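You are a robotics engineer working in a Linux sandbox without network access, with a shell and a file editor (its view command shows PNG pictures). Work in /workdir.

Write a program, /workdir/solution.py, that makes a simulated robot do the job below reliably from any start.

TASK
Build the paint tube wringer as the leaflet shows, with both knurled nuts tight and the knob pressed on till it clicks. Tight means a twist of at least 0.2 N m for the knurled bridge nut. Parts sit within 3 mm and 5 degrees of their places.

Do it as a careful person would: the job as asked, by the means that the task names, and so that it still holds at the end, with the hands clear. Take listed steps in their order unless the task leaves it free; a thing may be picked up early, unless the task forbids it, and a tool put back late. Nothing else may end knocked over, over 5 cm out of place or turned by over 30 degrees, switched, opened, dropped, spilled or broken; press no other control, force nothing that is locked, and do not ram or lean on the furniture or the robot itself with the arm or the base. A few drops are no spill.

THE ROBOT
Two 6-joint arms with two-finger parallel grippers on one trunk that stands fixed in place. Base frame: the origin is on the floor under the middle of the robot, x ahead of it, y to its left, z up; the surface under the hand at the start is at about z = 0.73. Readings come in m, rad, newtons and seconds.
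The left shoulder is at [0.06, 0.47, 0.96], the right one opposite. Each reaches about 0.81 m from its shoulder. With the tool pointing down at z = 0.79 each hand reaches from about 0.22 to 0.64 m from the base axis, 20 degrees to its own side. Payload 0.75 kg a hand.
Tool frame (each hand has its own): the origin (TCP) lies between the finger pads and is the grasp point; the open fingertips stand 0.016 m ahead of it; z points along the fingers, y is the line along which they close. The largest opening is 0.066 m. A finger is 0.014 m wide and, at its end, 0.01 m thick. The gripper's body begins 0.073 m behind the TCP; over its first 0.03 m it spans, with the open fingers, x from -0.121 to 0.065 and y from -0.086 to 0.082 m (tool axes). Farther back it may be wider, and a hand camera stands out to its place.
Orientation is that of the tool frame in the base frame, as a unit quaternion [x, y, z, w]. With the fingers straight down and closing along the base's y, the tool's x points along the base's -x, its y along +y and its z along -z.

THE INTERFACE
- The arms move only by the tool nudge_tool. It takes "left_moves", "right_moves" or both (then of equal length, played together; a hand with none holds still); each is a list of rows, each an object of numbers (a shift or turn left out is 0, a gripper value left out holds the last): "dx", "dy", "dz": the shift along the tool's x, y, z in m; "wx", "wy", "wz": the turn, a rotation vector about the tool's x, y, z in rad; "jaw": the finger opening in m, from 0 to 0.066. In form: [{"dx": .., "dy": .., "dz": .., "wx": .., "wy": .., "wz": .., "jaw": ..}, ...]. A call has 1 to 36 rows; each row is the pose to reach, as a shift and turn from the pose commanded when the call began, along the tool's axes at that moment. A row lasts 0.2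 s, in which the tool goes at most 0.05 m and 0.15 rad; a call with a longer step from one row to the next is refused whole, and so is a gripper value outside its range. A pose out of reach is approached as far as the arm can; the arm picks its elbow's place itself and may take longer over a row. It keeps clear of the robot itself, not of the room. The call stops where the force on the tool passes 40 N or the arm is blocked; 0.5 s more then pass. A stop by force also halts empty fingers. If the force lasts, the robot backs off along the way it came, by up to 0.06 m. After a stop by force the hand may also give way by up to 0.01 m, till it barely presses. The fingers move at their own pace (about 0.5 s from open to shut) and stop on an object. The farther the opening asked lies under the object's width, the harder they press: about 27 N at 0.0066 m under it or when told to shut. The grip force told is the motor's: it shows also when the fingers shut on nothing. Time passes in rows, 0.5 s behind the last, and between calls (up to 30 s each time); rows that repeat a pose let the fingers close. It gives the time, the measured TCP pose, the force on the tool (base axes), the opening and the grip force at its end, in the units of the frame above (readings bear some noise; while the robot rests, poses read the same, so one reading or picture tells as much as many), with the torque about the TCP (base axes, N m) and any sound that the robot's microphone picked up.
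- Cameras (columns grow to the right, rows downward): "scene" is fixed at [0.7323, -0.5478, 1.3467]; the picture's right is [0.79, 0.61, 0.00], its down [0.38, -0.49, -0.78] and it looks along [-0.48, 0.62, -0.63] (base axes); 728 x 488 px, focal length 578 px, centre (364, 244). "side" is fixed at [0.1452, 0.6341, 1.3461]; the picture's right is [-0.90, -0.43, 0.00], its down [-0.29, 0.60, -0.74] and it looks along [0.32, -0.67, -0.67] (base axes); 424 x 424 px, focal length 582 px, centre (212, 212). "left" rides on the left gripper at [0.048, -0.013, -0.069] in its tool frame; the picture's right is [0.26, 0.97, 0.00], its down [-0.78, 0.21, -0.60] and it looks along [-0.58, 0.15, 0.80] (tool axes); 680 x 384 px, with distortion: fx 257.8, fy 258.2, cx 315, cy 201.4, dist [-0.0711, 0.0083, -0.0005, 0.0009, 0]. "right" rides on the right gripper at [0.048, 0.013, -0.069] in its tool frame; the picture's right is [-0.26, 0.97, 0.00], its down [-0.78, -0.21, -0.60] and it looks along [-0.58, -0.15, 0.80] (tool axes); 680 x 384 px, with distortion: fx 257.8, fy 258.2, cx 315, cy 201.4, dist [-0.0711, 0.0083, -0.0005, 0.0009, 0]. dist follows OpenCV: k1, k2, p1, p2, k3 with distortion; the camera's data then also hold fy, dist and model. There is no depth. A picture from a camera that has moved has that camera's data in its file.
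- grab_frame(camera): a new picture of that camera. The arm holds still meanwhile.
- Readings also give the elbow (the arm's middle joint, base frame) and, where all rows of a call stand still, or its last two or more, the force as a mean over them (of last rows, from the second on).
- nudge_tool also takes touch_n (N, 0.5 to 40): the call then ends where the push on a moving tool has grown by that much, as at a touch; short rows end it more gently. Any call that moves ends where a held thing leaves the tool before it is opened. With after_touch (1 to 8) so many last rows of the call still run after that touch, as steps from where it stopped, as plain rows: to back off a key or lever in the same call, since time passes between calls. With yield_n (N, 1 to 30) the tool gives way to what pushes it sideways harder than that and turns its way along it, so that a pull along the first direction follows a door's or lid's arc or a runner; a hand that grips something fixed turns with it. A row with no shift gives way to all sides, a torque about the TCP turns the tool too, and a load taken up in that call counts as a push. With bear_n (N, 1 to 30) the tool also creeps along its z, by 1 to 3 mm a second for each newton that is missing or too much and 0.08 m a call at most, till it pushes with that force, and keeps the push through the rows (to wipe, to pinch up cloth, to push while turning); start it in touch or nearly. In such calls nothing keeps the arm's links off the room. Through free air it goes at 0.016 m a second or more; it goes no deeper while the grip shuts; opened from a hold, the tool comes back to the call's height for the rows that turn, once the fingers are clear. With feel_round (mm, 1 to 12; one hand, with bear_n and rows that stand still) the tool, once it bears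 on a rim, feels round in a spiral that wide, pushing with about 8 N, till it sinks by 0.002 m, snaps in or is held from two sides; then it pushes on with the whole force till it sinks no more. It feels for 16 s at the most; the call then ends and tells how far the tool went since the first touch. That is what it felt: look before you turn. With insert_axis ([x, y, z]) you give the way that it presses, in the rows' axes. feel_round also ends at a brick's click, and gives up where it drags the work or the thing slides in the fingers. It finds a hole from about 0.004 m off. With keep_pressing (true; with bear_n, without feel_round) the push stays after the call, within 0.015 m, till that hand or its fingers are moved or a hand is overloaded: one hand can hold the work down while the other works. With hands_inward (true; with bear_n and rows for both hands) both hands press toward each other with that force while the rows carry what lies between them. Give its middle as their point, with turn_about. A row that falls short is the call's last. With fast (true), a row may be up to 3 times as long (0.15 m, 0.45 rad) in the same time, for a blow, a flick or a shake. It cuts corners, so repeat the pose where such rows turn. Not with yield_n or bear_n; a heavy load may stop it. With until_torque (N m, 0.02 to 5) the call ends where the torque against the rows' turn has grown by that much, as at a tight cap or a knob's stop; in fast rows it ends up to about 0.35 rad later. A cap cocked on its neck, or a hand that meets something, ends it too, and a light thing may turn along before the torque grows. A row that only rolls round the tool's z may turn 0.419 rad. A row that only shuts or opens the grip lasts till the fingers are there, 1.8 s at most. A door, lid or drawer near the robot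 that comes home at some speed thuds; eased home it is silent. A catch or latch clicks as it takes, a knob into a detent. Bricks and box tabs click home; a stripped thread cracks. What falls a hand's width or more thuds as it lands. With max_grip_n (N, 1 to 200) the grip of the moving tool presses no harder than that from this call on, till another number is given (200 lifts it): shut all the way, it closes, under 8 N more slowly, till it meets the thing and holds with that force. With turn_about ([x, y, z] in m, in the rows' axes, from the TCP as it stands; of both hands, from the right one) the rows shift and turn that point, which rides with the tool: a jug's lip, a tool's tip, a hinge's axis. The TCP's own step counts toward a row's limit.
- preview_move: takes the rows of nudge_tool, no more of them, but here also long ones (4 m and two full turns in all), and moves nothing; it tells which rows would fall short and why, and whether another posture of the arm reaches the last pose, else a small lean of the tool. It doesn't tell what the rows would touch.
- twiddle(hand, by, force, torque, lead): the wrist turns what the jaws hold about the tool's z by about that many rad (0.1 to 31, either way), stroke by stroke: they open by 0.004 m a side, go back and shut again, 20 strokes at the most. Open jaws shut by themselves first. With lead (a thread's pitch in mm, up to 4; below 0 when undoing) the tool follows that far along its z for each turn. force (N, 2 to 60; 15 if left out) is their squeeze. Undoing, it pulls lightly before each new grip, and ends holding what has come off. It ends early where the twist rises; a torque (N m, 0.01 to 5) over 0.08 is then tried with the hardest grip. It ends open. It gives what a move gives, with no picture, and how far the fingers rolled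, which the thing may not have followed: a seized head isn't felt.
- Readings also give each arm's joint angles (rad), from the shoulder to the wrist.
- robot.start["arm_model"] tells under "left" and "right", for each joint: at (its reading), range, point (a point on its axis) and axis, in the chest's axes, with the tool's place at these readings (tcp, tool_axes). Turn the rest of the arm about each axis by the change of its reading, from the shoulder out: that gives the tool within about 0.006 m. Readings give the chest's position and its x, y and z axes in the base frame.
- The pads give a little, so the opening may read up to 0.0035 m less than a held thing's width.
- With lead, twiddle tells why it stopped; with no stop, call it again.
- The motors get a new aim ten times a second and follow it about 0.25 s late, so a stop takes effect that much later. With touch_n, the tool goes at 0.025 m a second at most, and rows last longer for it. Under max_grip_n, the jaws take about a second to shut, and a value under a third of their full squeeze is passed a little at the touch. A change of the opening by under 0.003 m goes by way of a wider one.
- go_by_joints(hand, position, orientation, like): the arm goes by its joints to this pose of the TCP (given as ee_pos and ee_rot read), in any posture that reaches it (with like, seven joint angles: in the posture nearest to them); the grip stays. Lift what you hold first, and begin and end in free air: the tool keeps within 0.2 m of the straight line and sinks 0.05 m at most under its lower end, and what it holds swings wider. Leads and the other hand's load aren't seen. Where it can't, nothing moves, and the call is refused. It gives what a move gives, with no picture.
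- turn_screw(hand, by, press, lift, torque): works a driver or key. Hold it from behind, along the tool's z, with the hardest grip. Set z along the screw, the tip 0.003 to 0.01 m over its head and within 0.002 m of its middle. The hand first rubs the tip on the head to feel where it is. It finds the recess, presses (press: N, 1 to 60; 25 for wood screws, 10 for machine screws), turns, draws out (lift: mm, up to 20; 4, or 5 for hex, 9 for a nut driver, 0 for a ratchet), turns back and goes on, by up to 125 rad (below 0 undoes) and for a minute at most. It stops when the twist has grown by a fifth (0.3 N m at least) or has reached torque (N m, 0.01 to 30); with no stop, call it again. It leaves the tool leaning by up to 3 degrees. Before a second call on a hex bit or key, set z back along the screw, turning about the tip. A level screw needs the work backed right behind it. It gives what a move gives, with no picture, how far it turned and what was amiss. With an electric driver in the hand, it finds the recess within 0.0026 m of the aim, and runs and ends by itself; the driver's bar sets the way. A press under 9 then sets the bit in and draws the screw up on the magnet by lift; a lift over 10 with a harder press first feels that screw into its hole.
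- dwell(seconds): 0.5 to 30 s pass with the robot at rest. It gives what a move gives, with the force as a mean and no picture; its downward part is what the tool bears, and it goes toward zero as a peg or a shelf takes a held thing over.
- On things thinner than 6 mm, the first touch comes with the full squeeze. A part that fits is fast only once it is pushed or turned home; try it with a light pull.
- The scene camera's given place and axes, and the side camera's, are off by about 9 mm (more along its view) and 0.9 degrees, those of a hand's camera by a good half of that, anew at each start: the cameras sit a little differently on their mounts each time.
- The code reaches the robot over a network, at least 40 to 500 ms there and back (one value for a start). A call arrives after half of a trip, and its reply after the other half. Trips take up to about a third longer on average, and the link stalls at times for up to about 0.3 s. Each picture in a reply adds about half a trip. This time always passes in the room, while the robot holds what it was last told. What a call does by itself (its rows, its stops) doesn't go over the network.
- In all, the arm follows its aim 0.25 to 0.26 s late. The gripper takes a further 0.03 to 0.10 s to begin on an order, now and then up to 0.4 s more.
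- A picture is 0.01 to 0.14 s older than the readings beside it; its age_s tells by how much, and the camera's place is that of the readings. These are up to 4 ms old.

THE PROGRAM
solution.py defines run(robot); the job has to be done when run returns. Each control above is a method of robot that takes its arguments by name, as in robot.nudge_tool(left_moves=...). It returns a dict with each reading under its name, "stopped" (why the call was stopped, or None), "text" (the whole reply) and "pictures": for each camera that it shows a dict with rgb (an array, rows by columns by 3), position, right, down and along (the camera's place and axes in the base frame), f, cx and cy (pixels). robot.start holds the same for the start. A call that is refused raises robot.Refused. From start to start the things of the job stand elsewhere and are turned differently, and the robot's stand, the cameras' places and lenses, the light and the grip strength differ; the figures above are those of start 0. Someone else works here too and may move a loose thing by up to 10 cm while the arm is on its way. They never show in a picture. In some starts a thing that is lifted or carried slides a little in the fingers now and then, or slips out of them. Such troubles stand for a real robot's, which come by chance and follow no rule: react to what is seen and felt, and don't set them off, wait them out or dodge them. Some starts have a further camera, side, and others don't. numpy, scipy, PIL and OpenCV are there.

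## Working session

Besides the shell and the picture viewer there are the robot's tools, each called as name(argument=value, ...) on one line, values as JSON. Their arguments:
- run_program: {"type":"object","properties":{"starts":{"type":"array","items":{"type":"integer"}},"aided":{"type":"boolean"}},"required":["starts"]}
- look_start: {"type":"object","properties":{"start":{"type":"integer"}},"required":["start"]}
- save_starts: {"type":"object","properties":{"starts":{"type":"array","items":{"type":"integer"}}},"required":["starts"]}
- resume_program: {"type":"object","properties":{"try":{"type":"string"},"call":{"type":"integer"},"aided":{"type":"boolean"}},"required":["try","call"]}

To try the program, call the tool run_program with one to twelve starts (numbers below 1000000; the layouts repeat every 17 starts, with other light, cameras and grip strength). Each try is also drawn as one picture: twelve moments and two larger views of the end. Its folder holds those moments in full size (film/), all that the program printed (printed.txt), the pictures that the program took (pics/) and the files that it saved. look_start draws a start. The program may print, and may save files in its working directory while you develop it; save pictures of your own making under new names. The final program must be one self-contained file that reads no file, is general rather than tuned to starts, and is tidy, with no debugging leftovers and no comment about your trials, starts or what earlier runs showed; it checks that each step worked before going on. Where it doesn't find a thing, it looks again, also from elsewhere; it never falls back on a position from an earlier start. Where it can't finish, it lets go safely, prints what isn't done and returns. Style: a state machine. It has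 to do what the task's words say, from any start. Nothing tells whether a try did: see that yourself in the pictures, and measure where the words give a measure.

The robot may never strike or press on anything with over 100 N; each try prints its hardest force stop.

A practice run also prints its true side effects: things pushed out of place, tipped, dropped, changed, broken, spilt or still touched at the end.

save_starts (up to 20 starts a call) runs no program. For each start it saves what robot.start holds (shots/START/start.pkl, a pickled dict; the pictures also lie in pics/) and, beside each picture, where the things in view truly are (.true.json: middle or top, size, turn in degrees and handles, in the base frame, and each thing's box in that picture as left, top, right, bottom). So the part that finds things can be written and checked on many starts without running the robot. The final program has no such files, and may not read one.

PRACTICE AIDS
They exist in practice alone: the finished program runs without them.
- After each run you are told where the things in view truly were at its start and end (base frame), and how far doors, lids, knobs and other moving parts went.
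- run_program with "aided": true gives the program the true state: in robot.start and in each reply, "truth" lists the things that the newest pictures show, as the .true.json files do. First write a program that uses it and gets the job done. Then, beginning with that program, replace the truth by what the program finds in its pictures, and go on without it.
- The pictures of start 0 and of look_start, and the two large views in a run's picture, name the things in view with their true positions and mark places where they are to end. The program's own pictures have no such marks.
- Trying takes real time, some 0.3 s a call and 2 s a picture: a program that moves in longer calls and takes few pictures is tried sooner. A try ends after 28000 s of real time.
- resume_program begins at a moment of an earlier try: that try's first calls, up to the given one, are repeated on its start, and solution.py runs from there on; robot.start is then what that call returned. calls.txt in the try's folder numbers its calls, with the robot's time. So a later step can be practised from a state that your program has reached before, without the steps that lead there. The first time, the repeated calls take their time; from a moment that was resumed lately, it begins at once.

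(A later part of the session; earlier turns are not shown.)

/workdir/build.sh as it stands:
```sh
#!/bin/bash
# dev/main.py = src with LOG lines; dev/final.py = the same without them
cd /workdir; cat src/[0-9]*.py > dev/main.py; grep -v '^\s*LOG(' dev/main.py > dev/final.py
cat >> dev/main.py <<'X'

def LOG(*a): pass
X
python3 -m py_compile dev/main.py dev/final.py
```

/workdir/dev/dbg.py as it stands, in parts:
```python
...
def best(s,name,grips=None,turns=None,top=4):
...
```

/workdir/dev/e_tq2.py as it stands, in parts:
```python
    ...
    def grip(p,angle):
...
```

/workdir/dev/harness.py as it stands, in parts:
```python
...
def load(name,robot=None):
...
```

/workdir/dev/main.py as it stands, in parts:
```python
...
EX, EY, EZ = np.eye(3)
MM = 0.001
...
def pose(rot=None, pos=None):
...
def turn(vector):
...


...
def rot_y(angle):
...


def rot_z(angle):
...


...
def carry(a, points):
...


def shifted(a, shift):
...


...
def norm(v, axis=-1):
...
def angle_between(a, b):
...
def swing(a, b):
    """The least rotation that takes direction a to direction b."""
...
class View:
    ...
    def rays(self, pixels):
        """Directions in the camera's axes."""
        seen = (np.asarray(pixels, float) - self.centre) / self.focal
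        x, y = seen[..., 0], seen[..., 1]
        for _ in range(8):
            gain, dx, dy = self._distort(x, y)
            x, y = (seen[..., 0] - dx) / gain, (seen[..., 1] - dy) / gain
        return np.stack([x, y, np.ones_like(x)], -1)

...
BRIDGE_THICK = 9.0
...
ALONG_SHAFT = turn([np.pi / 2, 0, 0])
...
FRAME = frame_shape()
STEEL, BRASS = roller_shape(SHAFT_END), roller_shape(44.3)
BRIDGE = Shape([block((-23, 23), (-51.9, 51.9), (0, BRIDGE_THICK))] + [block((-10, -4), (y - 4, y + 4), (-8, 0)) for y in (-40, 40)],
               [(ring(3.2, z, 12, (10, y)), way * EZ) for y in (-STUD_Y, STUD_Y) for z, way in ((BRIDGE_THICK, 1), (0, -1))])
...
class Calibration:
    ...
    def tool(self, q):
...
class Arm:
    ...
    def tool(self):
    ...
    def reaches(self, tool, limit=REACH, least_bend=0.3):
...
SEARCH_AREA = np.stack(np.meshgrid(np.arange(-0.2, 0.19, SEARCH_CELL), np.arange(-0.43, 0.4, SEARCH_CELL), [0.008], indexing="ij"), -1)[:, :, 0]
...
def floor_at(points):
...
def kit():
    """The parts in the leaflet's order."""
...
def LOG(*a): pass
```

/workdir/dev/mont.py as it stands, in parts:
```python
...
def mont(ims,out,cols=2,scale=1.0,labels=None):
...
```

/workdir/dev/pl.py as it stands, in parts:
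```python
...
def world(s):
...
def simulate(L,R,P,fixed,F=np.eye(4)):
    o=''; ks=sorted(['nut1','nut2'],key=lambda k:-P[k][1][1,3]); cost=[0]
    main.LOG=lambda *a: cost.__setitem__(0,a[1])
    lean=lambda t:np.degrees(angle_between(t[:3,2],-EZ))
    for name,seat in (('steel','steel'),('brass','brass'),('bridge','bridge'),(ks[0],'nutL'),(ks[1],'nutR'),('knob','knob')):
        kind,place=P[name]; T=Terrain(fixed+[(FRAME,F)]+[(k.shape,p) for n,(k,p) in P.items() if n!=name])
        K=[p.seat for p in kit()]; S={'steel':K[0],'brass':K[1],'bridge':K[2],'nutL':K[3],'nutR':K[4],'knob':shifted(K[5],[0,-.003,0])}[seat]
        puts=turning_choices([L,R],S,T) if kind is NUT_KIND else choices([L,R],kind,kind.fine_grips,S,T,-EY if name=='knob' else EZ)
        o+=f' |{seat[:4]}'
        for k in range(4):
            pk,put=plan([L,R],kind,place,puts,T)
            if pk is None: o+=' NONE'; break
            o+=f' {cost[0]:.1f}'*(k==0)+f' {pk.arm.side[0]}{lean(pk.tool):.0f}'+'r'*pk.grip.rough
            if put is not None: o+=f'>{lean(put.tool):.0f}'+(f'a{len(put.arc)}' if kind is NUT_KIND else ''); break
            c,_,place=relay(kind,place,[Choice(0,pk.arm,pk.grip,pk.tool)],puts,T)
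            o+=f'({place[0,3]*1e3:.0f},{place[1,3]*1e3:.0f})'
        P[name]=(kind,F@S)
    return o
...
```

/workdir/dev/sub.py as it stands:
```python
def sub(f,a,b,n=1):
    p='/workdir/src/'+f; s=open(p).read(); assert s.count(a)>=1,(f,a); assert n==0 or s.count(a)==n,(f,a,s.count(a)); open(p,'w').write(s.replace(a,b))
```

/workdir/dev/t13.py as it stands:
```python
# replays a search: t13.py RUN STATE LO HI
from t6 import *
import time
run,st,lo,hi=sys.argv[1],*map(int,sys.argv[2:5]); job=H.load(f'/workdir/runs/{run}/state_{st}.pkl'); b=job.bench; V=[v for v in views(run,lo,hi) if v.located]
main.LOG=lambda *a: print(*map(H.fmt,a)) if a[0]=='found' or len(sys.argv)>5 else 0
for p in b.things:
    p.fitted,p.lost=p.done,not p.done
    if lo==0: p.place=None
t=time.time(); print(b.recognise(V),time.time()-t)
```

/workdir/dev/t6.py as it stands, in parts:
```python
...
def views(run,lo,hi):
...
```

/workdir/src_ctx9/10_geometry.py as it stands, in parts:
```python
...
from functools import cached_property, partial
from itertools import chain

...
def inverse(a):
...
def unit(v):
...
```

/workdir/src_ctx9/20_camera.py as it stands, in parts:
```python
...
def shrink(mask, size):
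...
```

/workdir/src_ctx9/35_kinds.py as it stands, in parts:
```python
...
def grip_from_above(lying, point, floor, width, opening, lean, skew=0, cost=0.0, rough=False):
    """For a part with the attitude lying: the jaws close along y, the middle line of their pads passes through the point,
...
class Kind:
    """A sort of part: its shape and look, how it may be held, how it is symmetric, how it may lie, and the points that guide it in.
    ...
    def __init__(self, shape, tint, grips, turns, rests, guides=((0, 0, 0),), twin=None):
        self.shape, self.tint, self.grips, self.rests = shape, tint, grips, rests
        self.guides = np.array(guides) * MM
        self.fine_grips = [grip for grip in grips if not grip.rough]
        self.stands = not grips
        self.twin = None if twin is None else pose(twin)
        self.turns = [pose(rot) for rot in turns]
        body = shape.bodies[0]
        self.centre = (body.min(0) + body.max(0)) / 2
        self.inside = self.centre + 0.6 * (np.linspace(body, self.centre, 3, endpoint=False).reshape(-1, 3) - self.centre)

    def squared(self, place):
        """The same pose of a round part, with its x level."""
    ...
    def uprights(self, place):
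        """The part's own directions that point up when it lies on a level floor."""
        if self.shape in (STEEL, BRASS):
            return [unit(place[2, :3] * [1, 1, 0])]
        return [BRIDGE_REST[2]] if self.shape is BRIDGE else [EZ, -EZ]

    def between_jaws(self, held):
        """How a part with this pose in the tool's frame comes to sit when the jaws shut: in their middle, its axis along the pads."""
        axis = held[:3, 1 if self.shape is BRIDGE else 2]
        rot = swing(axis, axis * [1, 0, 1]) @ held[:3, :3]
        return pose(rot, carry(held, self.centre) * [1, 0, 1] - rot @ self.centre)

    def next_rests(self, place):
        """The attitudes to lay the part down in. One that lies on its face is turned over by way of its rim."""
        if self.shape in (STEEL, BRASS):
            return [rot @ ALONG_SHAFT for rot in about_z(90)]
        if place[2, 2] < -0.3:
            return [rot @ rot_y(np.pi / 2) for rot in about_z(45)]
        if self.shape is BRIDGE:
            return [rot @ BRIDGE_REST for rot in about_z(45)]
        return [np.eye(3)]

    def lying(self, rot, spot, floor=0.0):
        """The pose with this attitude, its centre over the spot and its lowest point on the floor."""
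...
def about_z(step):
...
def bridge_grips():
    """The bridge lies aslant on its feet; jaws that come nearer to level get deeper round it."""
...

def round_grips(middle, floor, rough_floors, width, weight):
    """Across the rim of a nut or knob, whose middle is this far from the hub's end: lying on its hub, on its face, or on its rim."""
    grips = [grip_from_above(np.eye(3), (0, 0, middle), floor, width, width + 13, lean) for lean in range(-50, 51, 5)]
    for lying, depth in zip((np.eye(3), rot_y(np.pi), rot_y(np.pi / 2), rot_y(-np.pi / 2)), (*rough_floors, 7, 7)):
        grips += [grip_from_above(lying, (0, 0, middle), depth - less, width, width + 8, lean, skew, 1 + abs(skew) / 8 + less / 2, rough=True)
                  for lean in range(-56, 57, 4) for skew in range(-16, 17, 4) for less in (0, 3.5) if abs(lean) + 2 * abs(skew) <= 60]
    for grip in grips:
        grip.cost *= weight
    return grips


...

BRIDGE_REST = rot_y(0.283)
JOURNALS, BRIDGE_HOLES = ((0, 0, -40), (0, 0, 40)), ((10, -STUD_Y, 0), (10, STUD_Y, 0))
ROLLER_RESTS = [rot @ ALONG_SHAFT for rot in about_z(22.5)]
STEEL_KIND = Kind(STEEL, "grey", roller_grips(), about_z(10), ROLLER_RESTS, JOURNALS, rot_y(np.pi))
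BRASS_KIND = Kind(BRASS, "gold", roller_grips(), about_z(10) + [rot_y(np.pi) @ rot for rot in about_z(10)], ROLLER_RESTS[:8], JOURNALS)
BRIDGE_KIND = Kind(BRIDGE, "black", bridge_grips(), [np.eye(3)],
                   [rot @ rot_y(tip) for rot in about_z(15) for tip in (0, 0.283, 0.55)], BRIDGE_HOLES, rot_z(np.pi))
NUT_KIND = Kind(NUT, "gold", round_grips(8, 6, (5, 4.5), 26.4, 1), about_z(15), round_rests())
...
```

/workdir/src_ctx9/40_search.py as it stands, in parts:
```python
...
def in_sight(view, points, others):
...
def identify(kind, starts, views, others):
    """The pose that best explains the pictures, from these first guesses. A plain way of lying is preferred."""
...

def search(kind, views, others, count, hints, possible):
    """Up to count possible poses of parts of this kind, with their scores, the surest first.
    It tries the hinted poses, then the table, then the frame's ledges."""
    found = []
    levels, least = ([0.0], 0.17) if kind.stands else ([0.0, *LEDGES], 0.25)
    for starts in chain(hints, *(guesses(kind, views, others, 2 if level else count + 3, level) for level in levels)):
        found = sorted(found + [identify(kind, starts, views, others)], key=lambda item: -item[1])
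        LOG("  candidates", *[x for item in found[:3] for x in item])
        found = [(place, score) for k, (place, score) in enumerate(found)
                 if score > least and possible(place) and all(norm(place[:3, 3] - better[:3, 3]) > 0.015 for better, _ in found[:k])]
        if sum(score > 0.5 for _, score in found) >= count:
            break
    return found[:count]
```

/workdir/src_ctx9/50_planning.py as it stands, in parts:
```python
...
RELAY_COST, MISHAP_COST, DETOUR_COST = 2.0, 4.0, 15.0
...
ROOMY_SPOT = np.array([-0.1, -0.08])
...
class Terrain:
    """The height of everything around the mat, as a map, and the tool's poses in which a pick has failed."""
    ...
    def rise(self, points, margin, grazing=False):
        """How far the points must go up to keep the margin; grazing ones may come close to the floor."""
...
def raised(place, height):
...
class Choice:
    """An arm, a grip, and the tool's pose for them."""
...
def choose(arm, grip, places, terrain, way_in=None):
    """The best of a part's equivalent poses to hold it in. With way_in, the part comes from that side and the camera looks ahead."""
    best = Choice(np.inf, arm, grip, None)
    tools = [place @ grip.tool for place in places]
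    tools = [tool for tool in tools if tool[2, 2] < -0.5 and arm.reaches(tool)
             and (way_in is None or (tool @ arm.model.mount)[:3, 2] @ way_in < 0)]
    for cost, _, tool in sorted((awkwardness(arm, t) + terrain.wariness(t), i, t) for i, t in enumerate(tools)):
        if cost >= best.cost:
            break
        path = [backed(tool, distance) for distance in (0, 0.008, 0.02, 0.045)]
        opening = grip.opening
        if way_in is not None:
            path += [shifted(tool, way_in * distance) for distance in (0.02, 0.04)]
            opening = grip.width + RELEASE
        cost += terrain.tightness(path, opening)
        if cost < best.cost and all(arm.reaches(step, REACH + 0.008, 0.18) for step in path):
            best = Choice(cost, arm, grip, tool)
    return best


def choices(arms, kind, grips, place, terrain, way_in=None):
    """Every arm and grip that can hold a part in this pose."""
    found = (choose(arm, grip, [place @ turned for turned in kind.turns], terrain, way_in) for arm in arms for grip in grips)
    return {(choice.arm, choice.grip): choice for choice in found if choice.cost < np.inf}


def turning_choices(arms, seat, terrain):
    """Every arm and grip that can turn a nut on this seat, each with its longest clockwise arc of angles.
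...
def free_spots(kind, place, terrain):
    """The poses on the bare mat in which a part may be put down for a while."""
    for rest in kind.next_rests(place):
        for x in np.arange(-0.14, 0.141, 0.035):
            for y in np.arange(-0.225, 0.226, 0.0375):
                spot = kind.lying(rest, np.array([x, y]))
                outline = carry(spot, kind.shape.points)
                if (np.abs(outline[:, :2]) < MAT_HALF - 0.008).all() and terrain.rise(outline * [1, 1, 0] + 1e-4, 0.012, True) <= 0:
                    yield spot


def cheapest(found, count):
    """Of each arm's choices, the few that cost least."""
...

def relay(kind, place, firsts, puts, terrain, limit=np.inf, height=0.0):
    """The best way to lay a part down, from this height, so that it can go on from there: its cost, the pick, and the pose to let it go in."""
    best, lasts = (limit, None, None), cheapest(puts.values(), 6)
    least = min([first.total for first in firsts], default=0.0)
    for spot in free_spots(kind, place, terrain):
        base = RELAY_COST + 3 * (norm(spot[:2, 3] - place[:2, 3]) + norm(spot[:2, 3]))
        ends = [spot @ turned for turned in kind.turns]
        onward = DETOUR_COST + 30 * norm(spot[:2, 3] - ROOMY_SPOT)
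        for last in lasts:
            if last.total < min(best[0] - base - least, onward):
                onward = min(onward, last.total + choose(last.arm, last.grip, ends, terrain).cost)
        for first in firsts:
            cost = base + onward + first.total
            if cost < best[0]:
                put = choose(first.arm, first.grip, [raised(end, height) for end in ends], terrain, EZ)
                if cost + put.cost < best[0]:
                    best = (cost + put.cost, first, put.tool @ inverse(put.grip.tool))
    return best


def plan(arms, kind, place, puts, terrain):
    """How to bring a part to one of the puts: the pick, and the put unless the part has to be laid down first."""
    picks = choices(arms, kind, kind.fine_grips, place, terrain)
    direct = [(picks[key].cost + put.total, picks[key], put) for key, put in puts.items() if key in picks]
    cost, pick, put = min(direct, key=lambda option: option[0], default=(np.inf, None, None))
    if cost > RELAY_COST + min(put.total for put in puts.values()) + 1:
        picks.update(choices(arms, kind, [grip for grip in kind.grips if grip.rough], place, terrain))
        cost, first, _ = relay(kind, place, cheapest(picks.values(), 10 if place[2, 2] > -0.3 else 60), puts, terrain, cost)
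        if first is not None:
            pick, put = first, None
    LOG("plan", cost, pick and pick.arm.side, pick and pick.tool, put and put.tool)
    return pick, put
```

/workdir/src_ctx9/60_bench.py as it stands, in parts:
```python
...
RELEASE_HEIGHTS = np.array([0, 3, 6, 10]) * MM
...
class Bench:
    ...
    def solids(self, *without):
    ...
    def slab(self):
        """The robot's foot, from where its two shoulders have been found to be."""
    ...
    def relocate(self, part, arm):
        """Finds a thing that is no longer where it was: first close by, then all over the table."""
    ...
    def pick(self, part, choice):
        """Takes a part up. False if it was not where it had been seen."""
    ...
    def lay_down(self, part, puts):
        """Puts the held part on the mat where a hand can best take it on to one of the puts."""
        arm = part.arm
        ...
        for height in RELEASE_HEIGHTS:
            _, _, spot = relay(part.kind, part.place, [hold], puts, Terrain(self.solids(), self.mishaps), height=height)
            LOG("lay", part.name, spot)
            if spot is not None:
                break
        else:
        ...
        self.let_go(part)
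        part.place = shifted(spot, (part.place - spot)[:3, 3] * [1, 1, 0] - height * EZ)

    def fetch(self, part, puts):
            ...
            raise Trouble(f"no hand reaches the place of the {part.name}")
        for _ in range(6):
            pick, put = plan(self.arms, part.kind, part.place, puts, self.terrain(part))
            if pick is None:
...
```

```bash
cd /workdir/dev; cat > /tmp/e1.py <<'E'
from sub import sub
sub('35_kinds.py','''        return [BRIDGE_REST[2]] if self.shape is BRIDGE else [EZ, -EZ]
''','''        return [BRIDGE_REST[2], -EZ, EX, -EX] if self.shape is BRIDGE else [EZ, -EZ]

    def overturned(self, place):
        return self.shape not in (STEEL, BRASS) and place[2, 2] < 0.6
''')
sub('35_kinds.py','''        """The attitudes to lay the part down in. One that lies on its face is turned over by way of its rim."""
        if self.shape in (STEEL, BRASS):
            return [rot @ ALONG_SHAFT for rot in about_z(90)]
        if place[2, 2] < -0.3:
            return [rot @ rot_y(np.pi / 2) for rot in about_z(45)]
        if self.shape is BRIDGE:
            return [rot @ BRIDGE_REST for rot in about_z(45)]
        return [np.eye(3)]
''','''        """The attitudes to lay the part down in. A hand cannot turn it right over: a nut or the knob goes by way of its rim,
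        and the bridge is let go leaning on an edge or an end, so that it tips onto its feet."""
        if self.shape in (STEEL, BRASS):
            return [rot @ ALONG_SHAFT for rot in about_z(90)]
        if self.shape is BRIDGE:
            return [rot @ rest for rest in (BRIDGE_LEANS if self.overturned(place) else [BRIDGE_REST]) for rot in about_z(45)]
        return [np.eye(3)] + [rot_y(np.pi), *(rot @ rot_y(np.pi / 2) for rot in about_z(45))] * self.overturned(place)

    def at_rest(self, place):
        """Where on the mat the part ends up when it is let go in one of those attitudes."""
        up, corners = place[:3, :3] @ BRIDGE_REST[2], carry(place, self.shape.corners)
        foot = corners[corners[:, 2] < corners[:, 2].min() + MM].mean(0)
        tip = swing(up, EZ) if self.shape is BRIDGE and up[2] > 0 else np.eye(3)
        return self.lying(tip @ place[:3, :3], foot + tip @ (carry(place, self.centre) - foot))
''')
sub('35_kinds.py','''def round_grips(''','''def overturned_bridge_grips():
    """Across the thickness of a bridge that stands on a long edge, and across the width of one that lies on its back."""
    on_edge = [grip_from_above(rot_z(side * np.pi / 2) @ rot_y(edge * np.pi / 2), (-12 * edge, along, 4.5), floor, BRIDGE_THICK, 23, lean,
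                               cost=abs(along) / 12 + (8 - floor) / 3, rough=True)
               for side in (-1, 1) for edge in (-1, 1) for along in (0, -18, 18) for floor in (8, 1) for lean in range(-45, 46, 15)]
    on_back = [grip_from_above(rot_z(side * np.pi / 2) @ rot_y(np.pi), (0, along, 4.5), floor, 46, 55, lean, cost=3.5 - floor, rough=True)
               for side in (-1, 1) for along in (0, -38, 38) for floor in (3.5, 1.5) for lean in (0, -15, 15, -30, 30, -38, 38, -46, 46)]
    return on_edge + on_back


def round_grips(''')
sub('35_kinds.py','''BRIDGE_REST = rot_y(0.283)
''','''BRIDGE_REST = rot_y(0.283)
BRIDGE_LEANS = [rot_y(0.97), rot_y(-0.97), turn(1.37 * EX), turn(-1.37 * EX), rot_y(np.pi)]
''')
sub('35_kinds.py','''BRIDGE_KIND = Kind(BRIDGE, "black", bridge_grips(), [np.eye(3)],
                   [rot @ rot_y(tip) for rot in about_z(15) for tip in (0, 0.283, 0.55)], BRIDGE_HOLES, rot_z(np.pi))''',
'''BRIDGE_KIND = Kind(BRIDGE, "black", bridge_grips() + overturned_bridge_grips(), [np.eye(3)],
                   [rot @ rot_y(tip) for rot in about_z(15) for tip in (0, 0.283, 0.55, 1.0, np.pi / 2, np.pi)], BRIDGE_HOLES, rot_z(np.pi))''')
sub('50_planning.py','''                outline = carry(spot, kind.shape.points)
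''','''                outline = np.concatenate([carry(end, kind.shape.points) for end in (spot, kind.at_rest(spot))])
''')
sub('50_planning.py','''        ends = [spot @ turned for turned in kind.turns]
        onward = DETOUR_COST + 30 * norm(spot[:2, 3] - ROOMY_SPOT)
        for last in lasts:
            if last.total < min(best[0] - base - least, onward):
                onward = min(onward, last.total + choose(last.arm, last.grip, ends, terrain).cost)
        for first in firsts:
            cost = base + onward + first.total
            if cost < best[0]:
                put = choose(first.arm, first.grip, [raised(end, height) for end in ends], terrain, EZ)
''','''        rest = kind.at_rest(spot)
        onward = DETOUR_COST * (2 - rest[2, 2]) + 30 * norm(rest[:2, 3] - ROOMY_SPOT)
        for last in lasts:
            if last.total < min(best[0] - base - least, onward):
                onward = min(onward, last.total + choose(last.arm, last.grip, rest @ kind.turns, terrain).cost)
        for first in firsts:
            cost = base + onward + first.total
            if cost < best[0]:
                put = choose(first.arm, first.grip, raised(spot, height) @ kind.turns, terrain, EZ)
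''')
sub('35_kinds.py','self.turns = [pose(rot) for rot in turns]','self.turns = np.array([pose(rot) for rot in turns])')
sub('50_planning.py','[place @ turned for turned in kind.turns], terrain, way_in)','place @ kind.turns, terrain, way_in)')
sub('50_planning.py','''    tools = [place @ grip.tool for place in places]
    tools = [tool for tool in tools if tool[2, 2] < -0.5 and arm.reaches(tool)
             and (way_in is None or (tool @ arm.model.mount)[:3, 2] @ way_in < 0)]
''','''    tools = places @ grip.tool
    tools = [tool for tool in tools[tools[:, 2, 2] < -0.4]
             if (way_in is None or (tool @ arm.model.mount)[:3, 2] @ way_in < 0) and arm.reaches(tool)]
''')
sub('50_planning.py','cheapest(picks.values(), 10 if place[2, 2] > -0.3 else 60)','cheapest(picks.values(), np.inf if kind.overturned(place) else 10)')
sub('60_bench.py','''        part.place = shifted(spot, (part.place - spot)[:3, 3] * [1, 1, 0] - height * EZ)
''','''        part.place = part.kind.at_rest(shifted(spot, (part.place - spot)[:3, 3]))
        if part.kind.overturned(spot):
            self.relocate(part, arm)
''')
sub('60_bench.py','for _ in range(6):\n            pick, put','for _ in range(8):\n            pick, put')
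E
python3 /tmp/e1.py && ../build.sh
cat > pr.py <<'E'
# plans the righting of overturned parts at random places: pr.py KIND ATTITUDE N [seed]
from pl import *
import main
name,att,N=sys.argv[1],sys.argv[2],int(sys.argv[3]); rng=np.random.default_rng(int(sys.argv[4]) if len(sys.argv)>4 else 0)
lean=lambda t:np.degrees(angle_between(t[:3,2],-EZ))
K=[p.seat for p in kit()]
for i in range(N):
    s=int(rng.integers(17)); L,R,P,fixed,m=world(s); key={'nut':'nut1'}.get(name,name); kind,p0=P.pop(key)
    P['steel']=(STEEL_KIND,K[0]); P['brass']=(BRASS_KIND,K[1])
    if name!='bridge': P['bridge']=(BRIDGE_KIND,K[2])
    T=Terrain(fixed+[(FRAME,np.eye(4))]+[(k.shape,p) for k,p in P.values()])
    rot={'edge':rot_y(np.pi/2*rng.choice([-1,1])),'back':rot_y(np.pi),'up':BRIDGE_REST if name=='bridge' else np.eye(3)}[att]
    for _ in range(1000):
        xy=p0[:3,3]+np.r_[rng.normal(0,.04,2),0]; place=kind.lying(rot_z(rng.uniform(0,7))@rot,xy,floor_at(xy)); pts=carry(place,kind.shape.points)
        if T.rise(pts+[0,0,1e-4],.003,True)<=0 and (xy+m)[0]>.2: break
    place=kind.squared(place)
    S={'bridge':K[2],'nut':K[3],'knob':shifted(K[5],[0,-.003,0])}[name]
    puts=turning_choices([L,R],S,T) if kind is NUT_KIND else choices([L,R],kind,kind.fine_grips,S,T,-EY if name=='knob' else EZ)
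    o=f'{s:2d} {H.fmt(place)}'; t0=time.time(); cost=[0]; main.LOG=lambda *a: cost.__setitem__(0,a[1])
    for k in range(5):
        pk,put=plan([L,R],kind,place,puts,T)
        if pk is None: o+=' NONE'; break
        o+=f' | {cost[0]:.0f} {pk.arm.side[0]}{lean(pk.tool):.0f}'
        if put is not None: o+=f'>{lean(put.tool):.0f} OK'; break
        for h in RELEASE_HEIGHTS:
            c,_,spot=relay(kind,place,[Choice(0,pk.arm,pk.grip,pk.tool)],puts,T,height=h)
            if spot is not None: break
        place=kind.squared(kind.at_rest(spot)); o+=f'>{lean(spot@pk.grip.tool):.0f} ({place[0,3]*1e3:.0f},{place[1,3]*1e3:.0f} z{place[2,2]:.1f})'
    print(o,f'{time.time()-t0:.0f}s',flush=True)
E
(timeout 500 python3 pr.py bridge edge 8 > /tmp/a.txt 2>&1 & timeout 500 python3 pr.py bridge back 8 > /tmp/b.txt 2>&1; wait); cat /tmp/a.txt /tmp/b.txt
```

```text
14 <-57.9,-238.8,23.0 y7 t90> NONE 1s
 2 <-82.3,-209.7,23.0 y-67 t90> NONE 1s
10 <-37.1,-140.9,23.0 y1 t90> NONE 1s
 6 <-147.2,-293.1,15.0 y70 t90> NONE 1s
 1 <-9.1,-205.3,23.0 y170 t90> NONE 1s
 6 <-97.4,-232.4,23.0 y40 t90> NONE 1s
13 <77.2,-245.4,23.0 y-84 t90> NONE 1s
11 <8.9,-131.6,23.0 y-149 t90> NONE 1s
14 <-53.4,-238.3,9.0 y-173 t0> NONE 0s
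 2 <-80.5,-213.8,9.0 y113 t0> NONE 0s
10 <-32.6,-140.8,9.0 y-179 t0> NONE 0s
 6 <-158.7,-251.7,9.0 y-60 t0> NONE 0s
 8 <128.9,-218.2,9.0 y-164 t0> NONE 0s
13 <125.1,-225.0,9.0 y-7 t0> NONE 0s
14 <-43.5,-253.6,9.0 y42 t0> NONE 0s
12 <97.4,-40.3,9.0 y-14 t0> NONE 0sTraceback (most recent call last):
  File "/tmp/e1.py", line 1, in <module>
    from sub import sub
ModuleNotFoundError: No module named 'sub'
```

```bash
cd /workdir/dev; PYTHONPATH=. python3 /tmp/e1.py && ../build.sh; (timeout 500 python3 pr.py bridge edge 8 > /tmp/a.txt 2>&1 & timeout 500 python3 pr.py bridge back 8 > /tmp/b.txt 2>&1; wait); cat /tmp/a.txt /tmp/b.txt
```

```text
14 <-57.9,-238.8,23.0 y7 t90> | 6 r0>34 (-48,-150 z1.0) | 1 r23>24 OK 16s
 2 <-82.3,-209.7,23.0 y-67 t90> | 5 r0>34 (-118,-75 z1.0) | 0 l10>13 OK 13s
10 <-37.1,-140.9,23.0 y1 t90> | 5 l15>37 (-44,-159 z1.0) | 0 l10>13 OK 15s
 6 <-147.2,-293.1,15.0 y70 t90> | 6 r0>34 (-57,-150 z1.0) | 1 r23>24 OK 16s
 1 <-9.1,-205.3,23.0 y170 t90> | 6 r0>34 (-26,-197 z1.0) | 1 r23>24 OK 14s
 6 <-97.4,-232.4,23.0 y40 t90> | 6 r15>37 (-105,-100 z1.0) | 1 l16>18 OK 19s
13 <77.2,-245.4,23.0 y-84 t90> | 5 r0>34 (-35,-125 z1.0) | 0 l10>13 OK 21s
11 <8.9,-131.6,23.0 y-149 t90> | 6 r0>34 (-35,-125 z1.0) | 1 r23>24 OK 14s
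14 <-53.4,-238.3,9.0 y-173 t0> | 7 r38>64 (-23,-195 z1.0) | 1 r23>24 OK 14s
 2 <-80.5,-213.8,9.0 y113 t0> | 48 r0>0 (-105,-75 z-1.0) | 6 r38>64 (-117,-45 z1.0) | 1 l10>13 OK 26s
10 <-32.6,-140.8,9.0 y-179 t0> | 6 r38>64 (-58,-157 z1.0) | 1 l10>13 OK 16s
 6 <-158.7,-251.7,9.0 y-60 t0> | 49 r0>0 (-105,-112 z-1.0) | 49 r0>0 (-105,-112 z-1.0) | 49 r0>0 (-105,-112 z-1.0) | 49 r0>0 (-105,-112 z-1.0) | 49 r0>0 (-105,-112 z-1.0) 64s
 8 <128.9,-218.2,9.0 y-164 t0> NONE 7s
13 <125.1,-225.0,9.0 y-7 t0> | 10 r38>64 (-12,-152 z1.0) | 2 l23>24 OK 16s
14 <-43.5,-253.6,9.0 y42 t0> | 6 r38>64 (-117,30 z1.0) | 1 l10>13 OK 13s
12 <97.4,-40.3,9.0 y-14 t0> | 7 r38>64 (-117,-45 z1.0) | 0 l6>10 OK 11s
```

```bash
cd /workdir/dev; cat > /tmp/e2.py <<'E'
from sub import sub
sub('35_kinds.py','''               for side in (-1, 1) for along in (0, -38, 38) for floor in (3.5, 1.5) for lean in (0, -15, 15, -30, 30, -38, 38, -46, 46)]
''','''               for side in (-1, 1) for floor in (3.5, 1.5) for lean in (0, -15, 15, -28, 28, -38, 38, -45, 45)
               for along in (0, -38, 38) if abs(lean) < 30 or along * side * lean < 0]
''')
sub('35_kinds.py','''    def between_jaws(self''','''    def righting_grips(self, place):
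        """The grips that lean far enough to bring an overturned part a quarter turn toward upright."""
        return [grip for grip in self.grips if grip.rough and abs(grip.tool[2, 1]) < 0.01 and grip.tool[2, 2] < -place[2, 2]
                and 0.65 < angle_between(grip.tool[:3, 2], -place[2, :3]) < 0.8]

    def between_jaws(self''')
E
python3 - <<'E'
import sys; sys.path.insert(0,'/workdir/dev')
from main import *
for side in (-1,1):
  for along in (38,):
    for lean in (-38,38):
        g=grip_from_above(rot_z(side*np.pi/2)@rot_y(np.pi),(0,along,4.5),3.5,46,55,lean); print(side,along,lean,g.tool[:3,2].round(2),(g.tool[:3,3]*1e3).round(1))
E
```

```text
-1 38 -38 [0.   0.62 0.79] [-0.  27.5 -8.9]
-1 38 38 [ 0.   -0.62  0.79] [-0.  48.5 -8.9]
1 38 -38 [ 0.   -0.62  0.79] [-0.  48.5 -8.9]
1 38 38 [0.   0.62 0.79] [-0.  27.5 -8.9]
```

```bash
cd /workdir/dev; cat >> /tmp/e2.py <<'E'
s=open('/workdir/src/50_planning.py').read()
a=s.index('def relay('); b=s.index('def plan(')
s=s[:a]+'''def onward_cost(arms, kind, place, lasts, terrain, limit):
    """What it takes to go on from a pose on the mat: at best one of the last choices, else one more detour."""
    cost = DETOUR_COST * (2 - place[2, 2]) + 30 * norm(place[:2, 3] - ROOMY_SPOT)
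    if kind.overturned(place) and cost < limit:
        cost += min([DETOUR_COST] + [pick.cost for pick in choices(arms, kind, kind.righting_grips(place), place, terrain).values()])
    for last in lasts:
        if last.total < min(limit, cost):
            cost = min(cost, last.total + choose(last.arm, last.grip, place @ kind.turns, terrain).cost)
    return cost


def relay(arms, kind, place, firsts, puts, terrain, limit=np.inf, height=0.0):
    """The best way to lay a part down, from this height, so that it can go on from there: the pick, and the pose to let it go in."""
    best, lasts = (None, None), cheapest(puts.values(), 6)
    least = min([first.total for first in firsts], default=np.inf)
    for spot in free_spots(kind, place, terrain):
        base = RELAY_COST + 3 * (norm(spot[:2, 3] - place[:2, 3]) + norm(spot[:2, 3]))
        base += onward_cost(arms, kind, kind.at_rest(spot), lasts, terrain, limit - base - least)
        for first in firsts:
            if base + first.total < limit:
                put = choose(first.arm, first.grip, raised(spot, height) @ kind.turns, terrain, EZ)
                if base + first.total + put.cost < limit:
                    limit, best = base + first.total + put.cost, (first, put.tool @ inverse(put.grip.tool))
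    LOG("relay", limit)
    return best


'''+s[b:]
open('/workdir/src/50_planning.py','w').write(s)
sub('50_planning.py','cost, first, _ = relay(kind, place,','first, _ = relay(arms, kind, place,')
sub('60_bench.py','_, _, spot = relay(part.kind,','_, spot = relay(self.arms, part.kind,')
E
PYTHONPATH=. python3 /tmp/e2.py && ../build.sh; sed -i 's/c,_,spot=relay(kind/_,spot=relay([L,R],kind/; s/c,_,place=relay(kind/_,place=relay([L,R],kind/' pr.py pl.py; sed -i "s/main.LOG=lambda \*a: cost.__setitem__(0,a\[1\])/main.LOG=lambda *a: cost.__setitem__(0,min(a[1],cost[0]) if a[0]=='plan' else a[1]) /; s/        pk,put=plan(\[L,R\],kind,place,puts,T)/        cost[0]=1e9; pk,put=plan([L,R],kind,place,puts,T)/" pr.py;  (timeout 560 python3 pr.py nut back 6 > /tmp/a.txt 2>&1 & timeout 560 python3 pr.py bridge back 14 > /tmp/b.txt 2>&1; wait); cat /tmp/a.txt /tmp/b.txt
```

```text
Traceback (most recent call last):
  File "/workdir/dev/pr.py", line 21, in <module>
    cost[0]=1e9; pk,put=plan([L,R],kind,place,puts,T)
                        ~~~~^^^^^^^^^^^^^^^^^^^^^^^^^
  File "/workdir/dev/main.py", line 1346, in plan
    first, _ = relay(arms, kind, place, cheapest(picks.values(), np.inf if kind.overturned(place) else 10), puts, terrain, cost)
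               ~~~~~^^^^^^^^^^^^^^^^^^^^^^^^^^^^^^^^^^^^^^^^^^^^^^^^^^^^^^^^^^^^^^^^^^^^^^^^^^^^^^^^^^^^^^^^^^^^^^^^^^^^^^^^^^^^
  File "/workdir/dev/main.py", line 1327, in relay
    for spot in free_spots(kind, place, terrain):
                ~~~~~~~~~~^^^^^^^^^^^^^^^^^^^^^^
  File "/workdir/dev/main.py", line 1297, in free_spots
    for rest in kind.next_rests(place):
                ~~~~~~~~~~~~~~~^^^^^^^
  File "/workdir/dev/main.py", line 951, in next_rests
    return [np.eye(3)] + [rot_y(np.pi), *(rot @ rot_y(np.pi / 2) for rot in about_z(45))] * self.overturned(place)
                         ~~~~~~~~~~~~~~~~~~~~~~~~~~~~~~~~~~~~~~~~~~~~~~~~~~~~~~~~~~~~~~~~~^~~~~~~~~~~~~~~~~~~~~~~~
TypeError: can't multiply sequence by non-int of type 'numpy.bool'
14 <-53.4,-238.3,9.0 y-173 t0> | 7 r38>64 (-23,-195 z1.0) | 1 r23>24 OK 15s
 2 <-80.5,-213.8,9.0 y113 t0> | 48 r0>0 (-105,-75 z-1.0) | 6 r38>64 (-117,-45 z1.0) | 1 l10>13 OK 25s
10 <-32.6,-140.8,9.0 y-179 t0> | 6 r38>64 (-58,-157 z1.0) | 1 l10>13 OK 14s
 6 <-158.7,-251.7,9.0 y-60 t0> | 49 r0>0 (-70,-112 z-1.0) | 6 r38>64 (-47,-152 z1.0) | 1 r23>24 OK 26s
/workdir/dev/main.py:1329: RuntimeWarning: invalid value encountered in scalar subtract
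  base += onward_cost(arms, kind, kind.at_rest(spot), lasts, terrain, limit - base - least)
 8 <128.9,-218.2,9.0 y-164 t0> NONE 3s
13 <125.1,-225.0,9.0 y-7 t0> | 10 r38>64 (-12,-152 z1.0) | 2 l23>24 OK 16s
14 <-43.5,-253.6,9.0 y42 t0> | 6 r38>64 (-117,30 z1.0) | 1 l10>13 OK 15s
12 <97.4,-40.3,9.0 y-14 t0> | 7 r38>64 (-117,-45 z1.0) | 0 l6>10 OK 11s
 8 <145.9,-180.8,9.0 y-174 t0> NONE 2s
15 <13.4,-241.9,9.0 y-180 t0> | 6 r38>64 (-45,-199 z1.0) | 1 r10>13 OK 9s
 7 <-96.5,-157.4,9.0 y-150 t0> | 5 r38>64 (-12,-152 z1.0) | 0 r6>10 OK 12s
 7 <-36.4,-136.4,9.0 y94 t0> | 8 r38>64 (-23,-157 z1.0) | 0 r6>10 OK 10s
 5 <58.7,-149.2,9.0 y106 t0> | 7 r38>64 (-60,-213 z1.0) | 1 l6>10 OK 14s
 6 <-78.4,-227.9,9.0 y-119 t0> | 7 r38>64 (-23,-157 z1.0) | 1 r23>24 OK 12s
```

```bash
cd /workdir/dev; cat > /tmp/e3.py <<'E'
from sub import sub
sub('35_kinds.py','''        return [np.eye(3)] + [rot_y(np.pi), *(rot @ rot_y(np.pi / 2) for rot in about_z(45))] * self.overturned(place)
''','''        if self.overturned(place):
            return [np.eye(3), *(rot @ rot_y(np.pi / 2) for rot in about_z(45)), rot_y(np.pi)]
        return [np.eye(3)]
''')
sub('50_planning.py','''    least = min([first.total for first in firsts], default=np.inf)
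    for spot in free_spots(kind, place, terrain):
''','''    for spot in free_spots(kind, place, terrain) if firsts else ():
''')
sub('50_planning.py','limit - base - least)','limit - base - firsts[0].total)')
sub('50_planning.py','''so that it can go on from there: the pick, and the pose to let it go in."""''','''so that it can go on from there.
    Gives the pick, of the firsts in the order of their cost, and the pose to let it go in."""''')
E
PYTHONPATH=. python3 /tmp/e3.py && ../build.sh; (timeout 560 python3 pr.py nut back 6 > /tmp/a.txt 2>&1 & timeout 560 python3 pr.py knob back 6 > /tmp/b.txt 2>&1; wait); cat /tmp/a.txt /tmp/b.txt
```

```text
14 <96.7,123.6,14.0 y180 t0> | 38 l40>50 (-105,-66 z-0.0) | 9 r42>48 (-105,-75 z1.0) | 2 l5>5 OK 409s
14 <-147.3,-121.4,23.0 y180 t0> | 6 r40>50 (-81,-102 z-0.0) | 2 r50>50 OK 466s
 2 <118.9,-156.6,23.0 y180 t0> | 7 r40>50 (-24,-198 z-0.0) | 1 r50>50 OK 45s
```

```bash
cd /workdir/dev; cat > /tmp/e4.py <<'E'
from sub import sub
s=open('/workdir/src/50_planning.py').read()
a=s.index('def relay('); 
s=s[:a]+'''def relay(arms, kind, place, firsts, puts, terrain, limit=np.inf, height=0.0):
    """The best way to lay a part down, from this height, so that it can go on from there: the pick, and the pose to let it go in."""
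    best, lasts = (None, None), cheapest(puts.values(), 6)
    for spot in sorted(free_spots(kind, place, terrain), key=lambda spot: norm(spot[:2, 3] - ROOMY_SPOT)):
        base, onward = RELAY_COST + 3 * (norm(spot[:2, 3] - place[:2, 3]) + norm(spot[:2, 3])), None
        for first in sorted(firsts, key=lambda first: first.total):
            cost = base + first.total
            if cost + (onward or 0.0) < limit:
                put = choose(first.arm, first.grip, raised(spot, height) @ kind.turns, terrain, EZ)
                if onward is None and cost + put.cost < limit:
                    onward = onward_cost(arms, kind, kind.at_rest(spot), lasts, terrain, limit - cost)
                if cost + put.cost + (onward or 0.0) < limit:
                    limit, best = cost + put.cost + onward, (first, put.tool @ inverse(put.grip.tool))
    LOG("relay", limit)
    return best


'''+s[s.index('def plan('):]
open('/tmp/alt.py','w').write(s)
sub('50_planning.py','''    for spot in free_spots(kind, place, terrain) if firsts else ():
''','''    for spot in sorted(free_spots(kind, place, terrain), key=lambda spot: norm(spot[:2, 3] - ROOMY_SPOT)) if firsts else ():
''')
sub('50_planning.py','''limit - base - firsts[0].total)''','''limit - base - min(first.total for first in firsts))''')
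sub('50_planning.py','''so that it can go on from there.
    Gives the pick, of the firsts in the order of their cost, and the pose to let it go in."""''','''so that it can go on from there: the pick, and the pose to let it go in."""''')
sub('50_planning.py','''        first, _ = relay(arms, kind, place, cheapest(picks.values(), np.inf if kind.overturned(place) else 10), puts, terrain, cost)
''','''        firsts = cheapest(picks.values(), 10) + cheapest([picks[key] for key in product(arms, kind.righting_grips(place)) if key in picks], 4)
        first, _ = relay(arms, kind, place, firsts, puts, terrain, cost)
''')
sub('10_geometry.py','from itertools import chain','from itertools import chain, product')
sub('50_planning.py','''    if kind.overturned(place) and cost < limit:
''','''    if kind.righting_grips(place) and cost < limit:
''')
sub('35_kinds.py','''        return [grip for grip in self.grips if grip.rough and abs(grip.tool[2, 1]) < 0.01 and grip.tool[2, 2] < -place[2, 2]
                and 0.65 < angle_between(grip.tool[:3, 2], -place[2, :3]) < 0.8]
''','''        leaning = [grip for grip in self.grips if grip.rough and abs(grip.tool[2, 1]) < 0.01] if self.overturned(place) else []
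        return [grip for grip in leaning if 0.65 < np.arccos(np.clip(-grip.tool[2, 2], -1, 1)) - np.arccos(place[2, 2]) + np.pi / 2 < 0.8]
''')
E
echo
```

```text
(no output)
```

```bash
cd /workdir/dev; python3 - <<'E'
s=open('/tmp/e4.py').read()
s=s[:s.index("s=open('/workdir/src/50")]+s[s.index("sub('50_planning.py','''    for spot in free_spots"):s.index("sub('35_kinds.py'")]
s+='''
sub('35_kinds.py',"""        return [grip for grip in self.grips if grip.rough and abs(grip.tool[2, 1]) < 0.01 and grip.tool[2, 2] < -place[2, 2]
                and 0.65 < angle_between(grip.tool[:3, 2], -place[2, :3]) < 0.8]
""","""        low, high = -np.cos(angle_between(place[:3, 2], EZ) - np.array([0.8, 0.65]))
        return [grip for grip in self.grips if grip.rough and low < grip.tool[2, 2] < high and abs(grip.tool[2, 1]) < 0.01]
""")
'''
open('/tmp/e4.py','w').write(s)
E
PYTHONPATH=. python3 /tmp/e4.py && ../build.sh; (timeout 500 python3 pr.py nut back 8 > /tmp/a.txt 2>&1 & timeout 500 python3 pr.py knob back 8 > /tmp/b.txt 2>&1; wait); cat /tmp/a.txt /tmp/b.txt
```

```text
14 <96.7,123.6,14.0 y180 t0> | 38 l40>50 (-105,-66 z-0.0) | 11 r40>50 (-105,-37 z1.0) | 2 l5>5 OK 103s
 2 <120.5,206.2,14.0 y180 t0> | 38 l40>50 (-105,-66 z-0.0) | 8 r40>50 (-105,-75 z1.0) | 2 l10>10 OK 111s
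10 <105.5,3.7,14.0 y180 t0> | 43 l44>46 (-105,-66 z0.0) | 6 r40>50 (-105,-112 z1.0) | -0 l5>5 OK 185s
14 <-147.3,-121.4,23.0 y180 t0> | 6 r40>50 (-81,-102 z-0.0) | 2 r50>50 OK 74s
 2 <118.9,-156.6,23.0 y180 t0> | 7 r40>50 (-24,-198 z-0.0) | 1 r50>50 OK 47s
11 <14.0,-170.8,23.0 y180 t0> | 6 r40>50 (-35,-210 z-0.0) | 1 r55>55 OK 73s
14 <-163.8,-159.7,23.0 y180 t0> | 6 r40>50 (-140,-172 z-0.0) | 1 r55>55 OK 127s
```

```bash
cd /workdir/dev; timeout 400 python3 -m cProfile -s cumtime pr.py nut back 1 2>&1 | head -30 | cut -c1-150
```

```text
14 <96.7,123.6,14.0 y180 t0> | 38 l40>50 (-105,-66 z-0.0) | 11 r40>50 (-105,-37 z1.0) | 2 l5>5 OK 243s
         18758889 function calls (18742616 primitive calls) in 248.650 seconds

   Ordered by: cumulative time

   ncalls  tottime  percall  cumtime  percall filename:lineno(function)
    516/1    0.018    0.000  248.651  248.651 {built-in method builtins.exec}
        1    0.004    0.004  248.651  248.651 pr.py:1(<module>)
    36520    4.414    0.000  234.080    0.006 main.py:1245(choose)
        4    0.190    0.048  202.064   50.516 main.py:1325(relay)
        3    0.001    0.000  191.898   63.966 main.py:1340(plan)
     2548    0.567    0.000  191.114    0.075 main.py:1314(onward_cost)
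      117    0.088    0.001  180.117    1.539 main.py:1265(choices)
    17235    0.695    0.000  180.029    0.010 main.py:1267(<genexpr>)
    38812    2.252    0.000  165.550    0.004 main.py:1206(tightness)
   149204   38.804    0.000  127.073    0.001 main.py:1198(rise)
   149264   42.593    0.000   83.795    0.001 main.py:1195(_cell)
   162427    1.305    0.000   40.588    0.000 main.py:717(joints)
   214470    0.966    0.000   39.727    0.000 main.py:723(reaches)
   476786    3.452    0.000   39.260    0.000 fromnumeric.py:2241(clip)
   476786    1.209    0.000   35.808    0.000 fromnumeric.py:51(_wrapfunc)
   162427    1.517    0.000   33.089    0.000 main.py:642(joints)
   530566   29.368    0.000   32.531    0.000 _methods.py:98(_clip)
   116436    4.523    0.000   32.305    0.000 main.py:1208(<genexpr>)
   600187   31.164    0.000   31.803    0.000 main.py:59(carry)
   203044    0.646    0.000   30.188    0.000 {method 'clip' of 'numpy.ndarray' objects}
   162427   12.143    0.000   27.969    0.000 main.py:612(backward)
    36667    0.429    0.000   22.655    0.001 {built-in method builtins.sorted}
    90300    0.402    0.000   19.649    0.000 main.py:1251(<genexpr>)
    53780    1.442    0.000   18.727    0.000 main.py:1226(awkwardness)
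```

```bash
cd /workdir/dev; cat > /tmp/e5.py <<'E'
from sub import sub
sub('50_planning.py','''    if kind.righting_grips(place) and cost < limit:
        cost += min([DETOUR_COST] + [pick.cost for pick in choices(arms, kind, kind.righting_grips(place), place, terrain).values()])
''','''    if kind.overturned(place) and cost < limit:
        picks = (choose(arm, grip, place @ kind.turns, terrain) for grip in kind.righting_grips(place) for arm in arms)
        cost += DETOUR_COST * all(pick.cost > DETOUR_COST / 2 for pick in picks)
''')
# search: a find counts in full only if it was seen in full twice
sub('40_search.py','''def search(kind, views''','''def sighted(kind, place, views, others):
    """From 0 to 1: whether the pictures show the place as well as two full views would."""
    return min(1.0, sum(in_sight(view, carry(place, kind.inside), others).mean() for view in views) / 2)


def search(kind, views''')
sub('40_search.py','''        found = sorted(found + [identify(kind, starts, views, others)], key=lambda item: -item[1])
''','''        place, score = identify(kind, starts, views, others)
        found = sorted(found + [(place, score * sighted(kind, place, views, others))], key=lambda item: -item[1])
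''')
E
PYTHONPATH=. python3 /tmp/e5.py && ../build.sh; (timeout 400 python3 pr.py nut back 6 > /tmp/a.txt 2>&1 & (timeout 300 python3 t13.py 044_start91 200 170 200 v | cut -c1-170) > /tmp/b.txt 2>&1; wait); cat /tmp/a.txt /tmp/b.txt
```

```text
14 <96.7,123.6,14.0 y180 t0> | 37 l40>50 (-105,-66 z-0.0) | 11 r40>50 (-105,-37 z1.0) | 2 l5>5 OK 100s
 2 <120.5,206.2,14.0 y180 t0> | 38 l40>50 (-105,-66 z-0.0) | 8 r40>50 (-105,-75 z1.0) | 2 l10>10 OK 45s
10 <105.5,3.7,14.0 y180 t0> | 42 l44>46 (-111,-81 z0.0) | 34 l0>0 (-99,-81 z0.0) | 9 l44>50 (-105,-75 z1.0) | -0 l5>5 OK 114s
  candidates <-0.0,0.3,-0.0 y0 t0> 0.464
  candidates <-0.0,0.3,-0.0 y0 t0> 0.465 <-0.0,0.3,-0.0 y0 t0> 0.464
  candidates <-0.0,0.3,-0.0 y0 t0> 0.465 <4.8,38.5,0.0 y-147 t0> 0.118
  candidates <-0.0,0.3,-0.0 y0 t0> 0.465 <-3.7,-45.3,-0.0 y118 t0> 0.14
  candidates <-0.0,0.3,-0.0 y0 t0> 0.465 <-209.3,-244.9,-8.0 y19 t0> 0
found frame <-0.0,0.3,-0.0 y0 t0> 0.465
  candidates <-212.3,-408.2,31.0 y180 t43> 0
  candidates <-176.8,-188.4,15.0 y-168 t90> 0.431
  candidates <-176.8,-188.4,15.0 y-168 t90> 0.431 <41.6,9.0,34.9 y-179 t14> 0
  candidates <-176.8,-188.4,15.0 y-168 t90> 0.431 <-188.0,-268.0,0.0 y105 t0> 0
  candidates <-176.8,-188.4,15.0 y-168 t90> 0.431 <10.0,41.0,8.0 y75 t0> 0
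  candidates <-176.8,-188.4,15.0 y-168 t90> 0.431 <-10.2,410.7,83.5 y157 t24> 0.0985
  candidates <-176.8,-188.4,15.0 y-168 t90> 0.431 <-158.7,-355.5,104.2 y-168 t80> 0
  candidates <-176.8,-188.4,15.0 y-168 t90> 0.431 <-195.3,-403.3,38.9 y-79 t89> 0.0446
  candidates <-176.8,-188.4,15.0 y-168 t90> 0.431 <-195.3,-403.3,38.9 y-79 t89> 0.0446
  candidates <-176.8,-188.4,15.0 y-168 t90> 0.431 <-171.2,-383.9,62.8 y-135 t71> 0.0329
  candidates <-176.8,-188.4,15.0 y-168 t90> 0.431 <-200.0,-382.0,48.0 y0 t0> 0
  candidates <-176.8,-188.4,15.0 y-168 t90> 0.431 <-171.5,-368.3,87.2 y-143 t86> 0
  candidates <-176.8,-188.4,15.0 y-168 t90> 0.431 <-10.3,392.4,71.9 y-20 t35> 0.12
found bridge <-176.8,-188.4,15.0 y-168 t90> 0.431
  candidates <-117.8,117.2,-0.0 y-0 t0> 0.71
  candidates <-117.8,117.2,-0.0 y-0 t0> 0.71 <123.2,-110.8,-0.0 y-0 t0> 0.677
found left nut <-117.8,117.2,-0.0 y-0 t0> 0.71
found right nut <123.2,-110.8,-0.0 y-0 t0> 0.677
  candidates <-126.9,-19.8,0.0 y0 t0> 0.652
found knob <-126.9,-19.8,0.0 y0 t0> 0.652
True 57.36818504333496
```

```bash
cd /workdir/dev; cat > cv.py <<'E'
from t6 import *
ims=[]
for run,lo,hi in (('044_start91',170,200),('044_start97',188,218),('043_start96',198,228),('044_start99',166,196)):
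    job=H.load(f'/workdir/runs/{run}/state_{hi}.pkl') if glob.glob(f'/workdir/runs/{run}/state_{hi}.pkl') else None
    b=job.bench; V=[v for v in views(run,lo,hi)]; others=b.solids()[:3]
    pts=SEARCH_AREA.reshape(-1,3); n=np.zeros(len(pts))
    for v in V:
        s=unit(v.place[:3,3]-pts)[:,2]>.4; s[s]=in_sight(v,pts[s],others); n+=s
    n=n.reshape(SEARCH_AREA.shape[:2]); im=cv2.applyColorMap((n.clip(0,5)*51).astype(np.uint8),cv2.COLORMAP_JET)
    f=floor_at(SEARCH_AREA)==0; im[f&~shrink(f,3)]=255
    ims.append(cv2.resize(im[::-1,::-1],None,fx=2,fy=2,interpolation=cv2.INTER_NEAREST)); print(run,len(V),sum(v.located for v in V),b.slab[:3,3])
mont(ims,'/workdir/v/a.png',2)
E
python3 cv.py
```

```text
044_start91 12 12 [-0.4 -0.  -0.7]
044_start97 12 12 [-0.4 -0.1 -0.7]
043_start96 12 12 [-0.5  0.  -0.7]
044_start99 12 12 [-0.4 -0.  -0.7]
```

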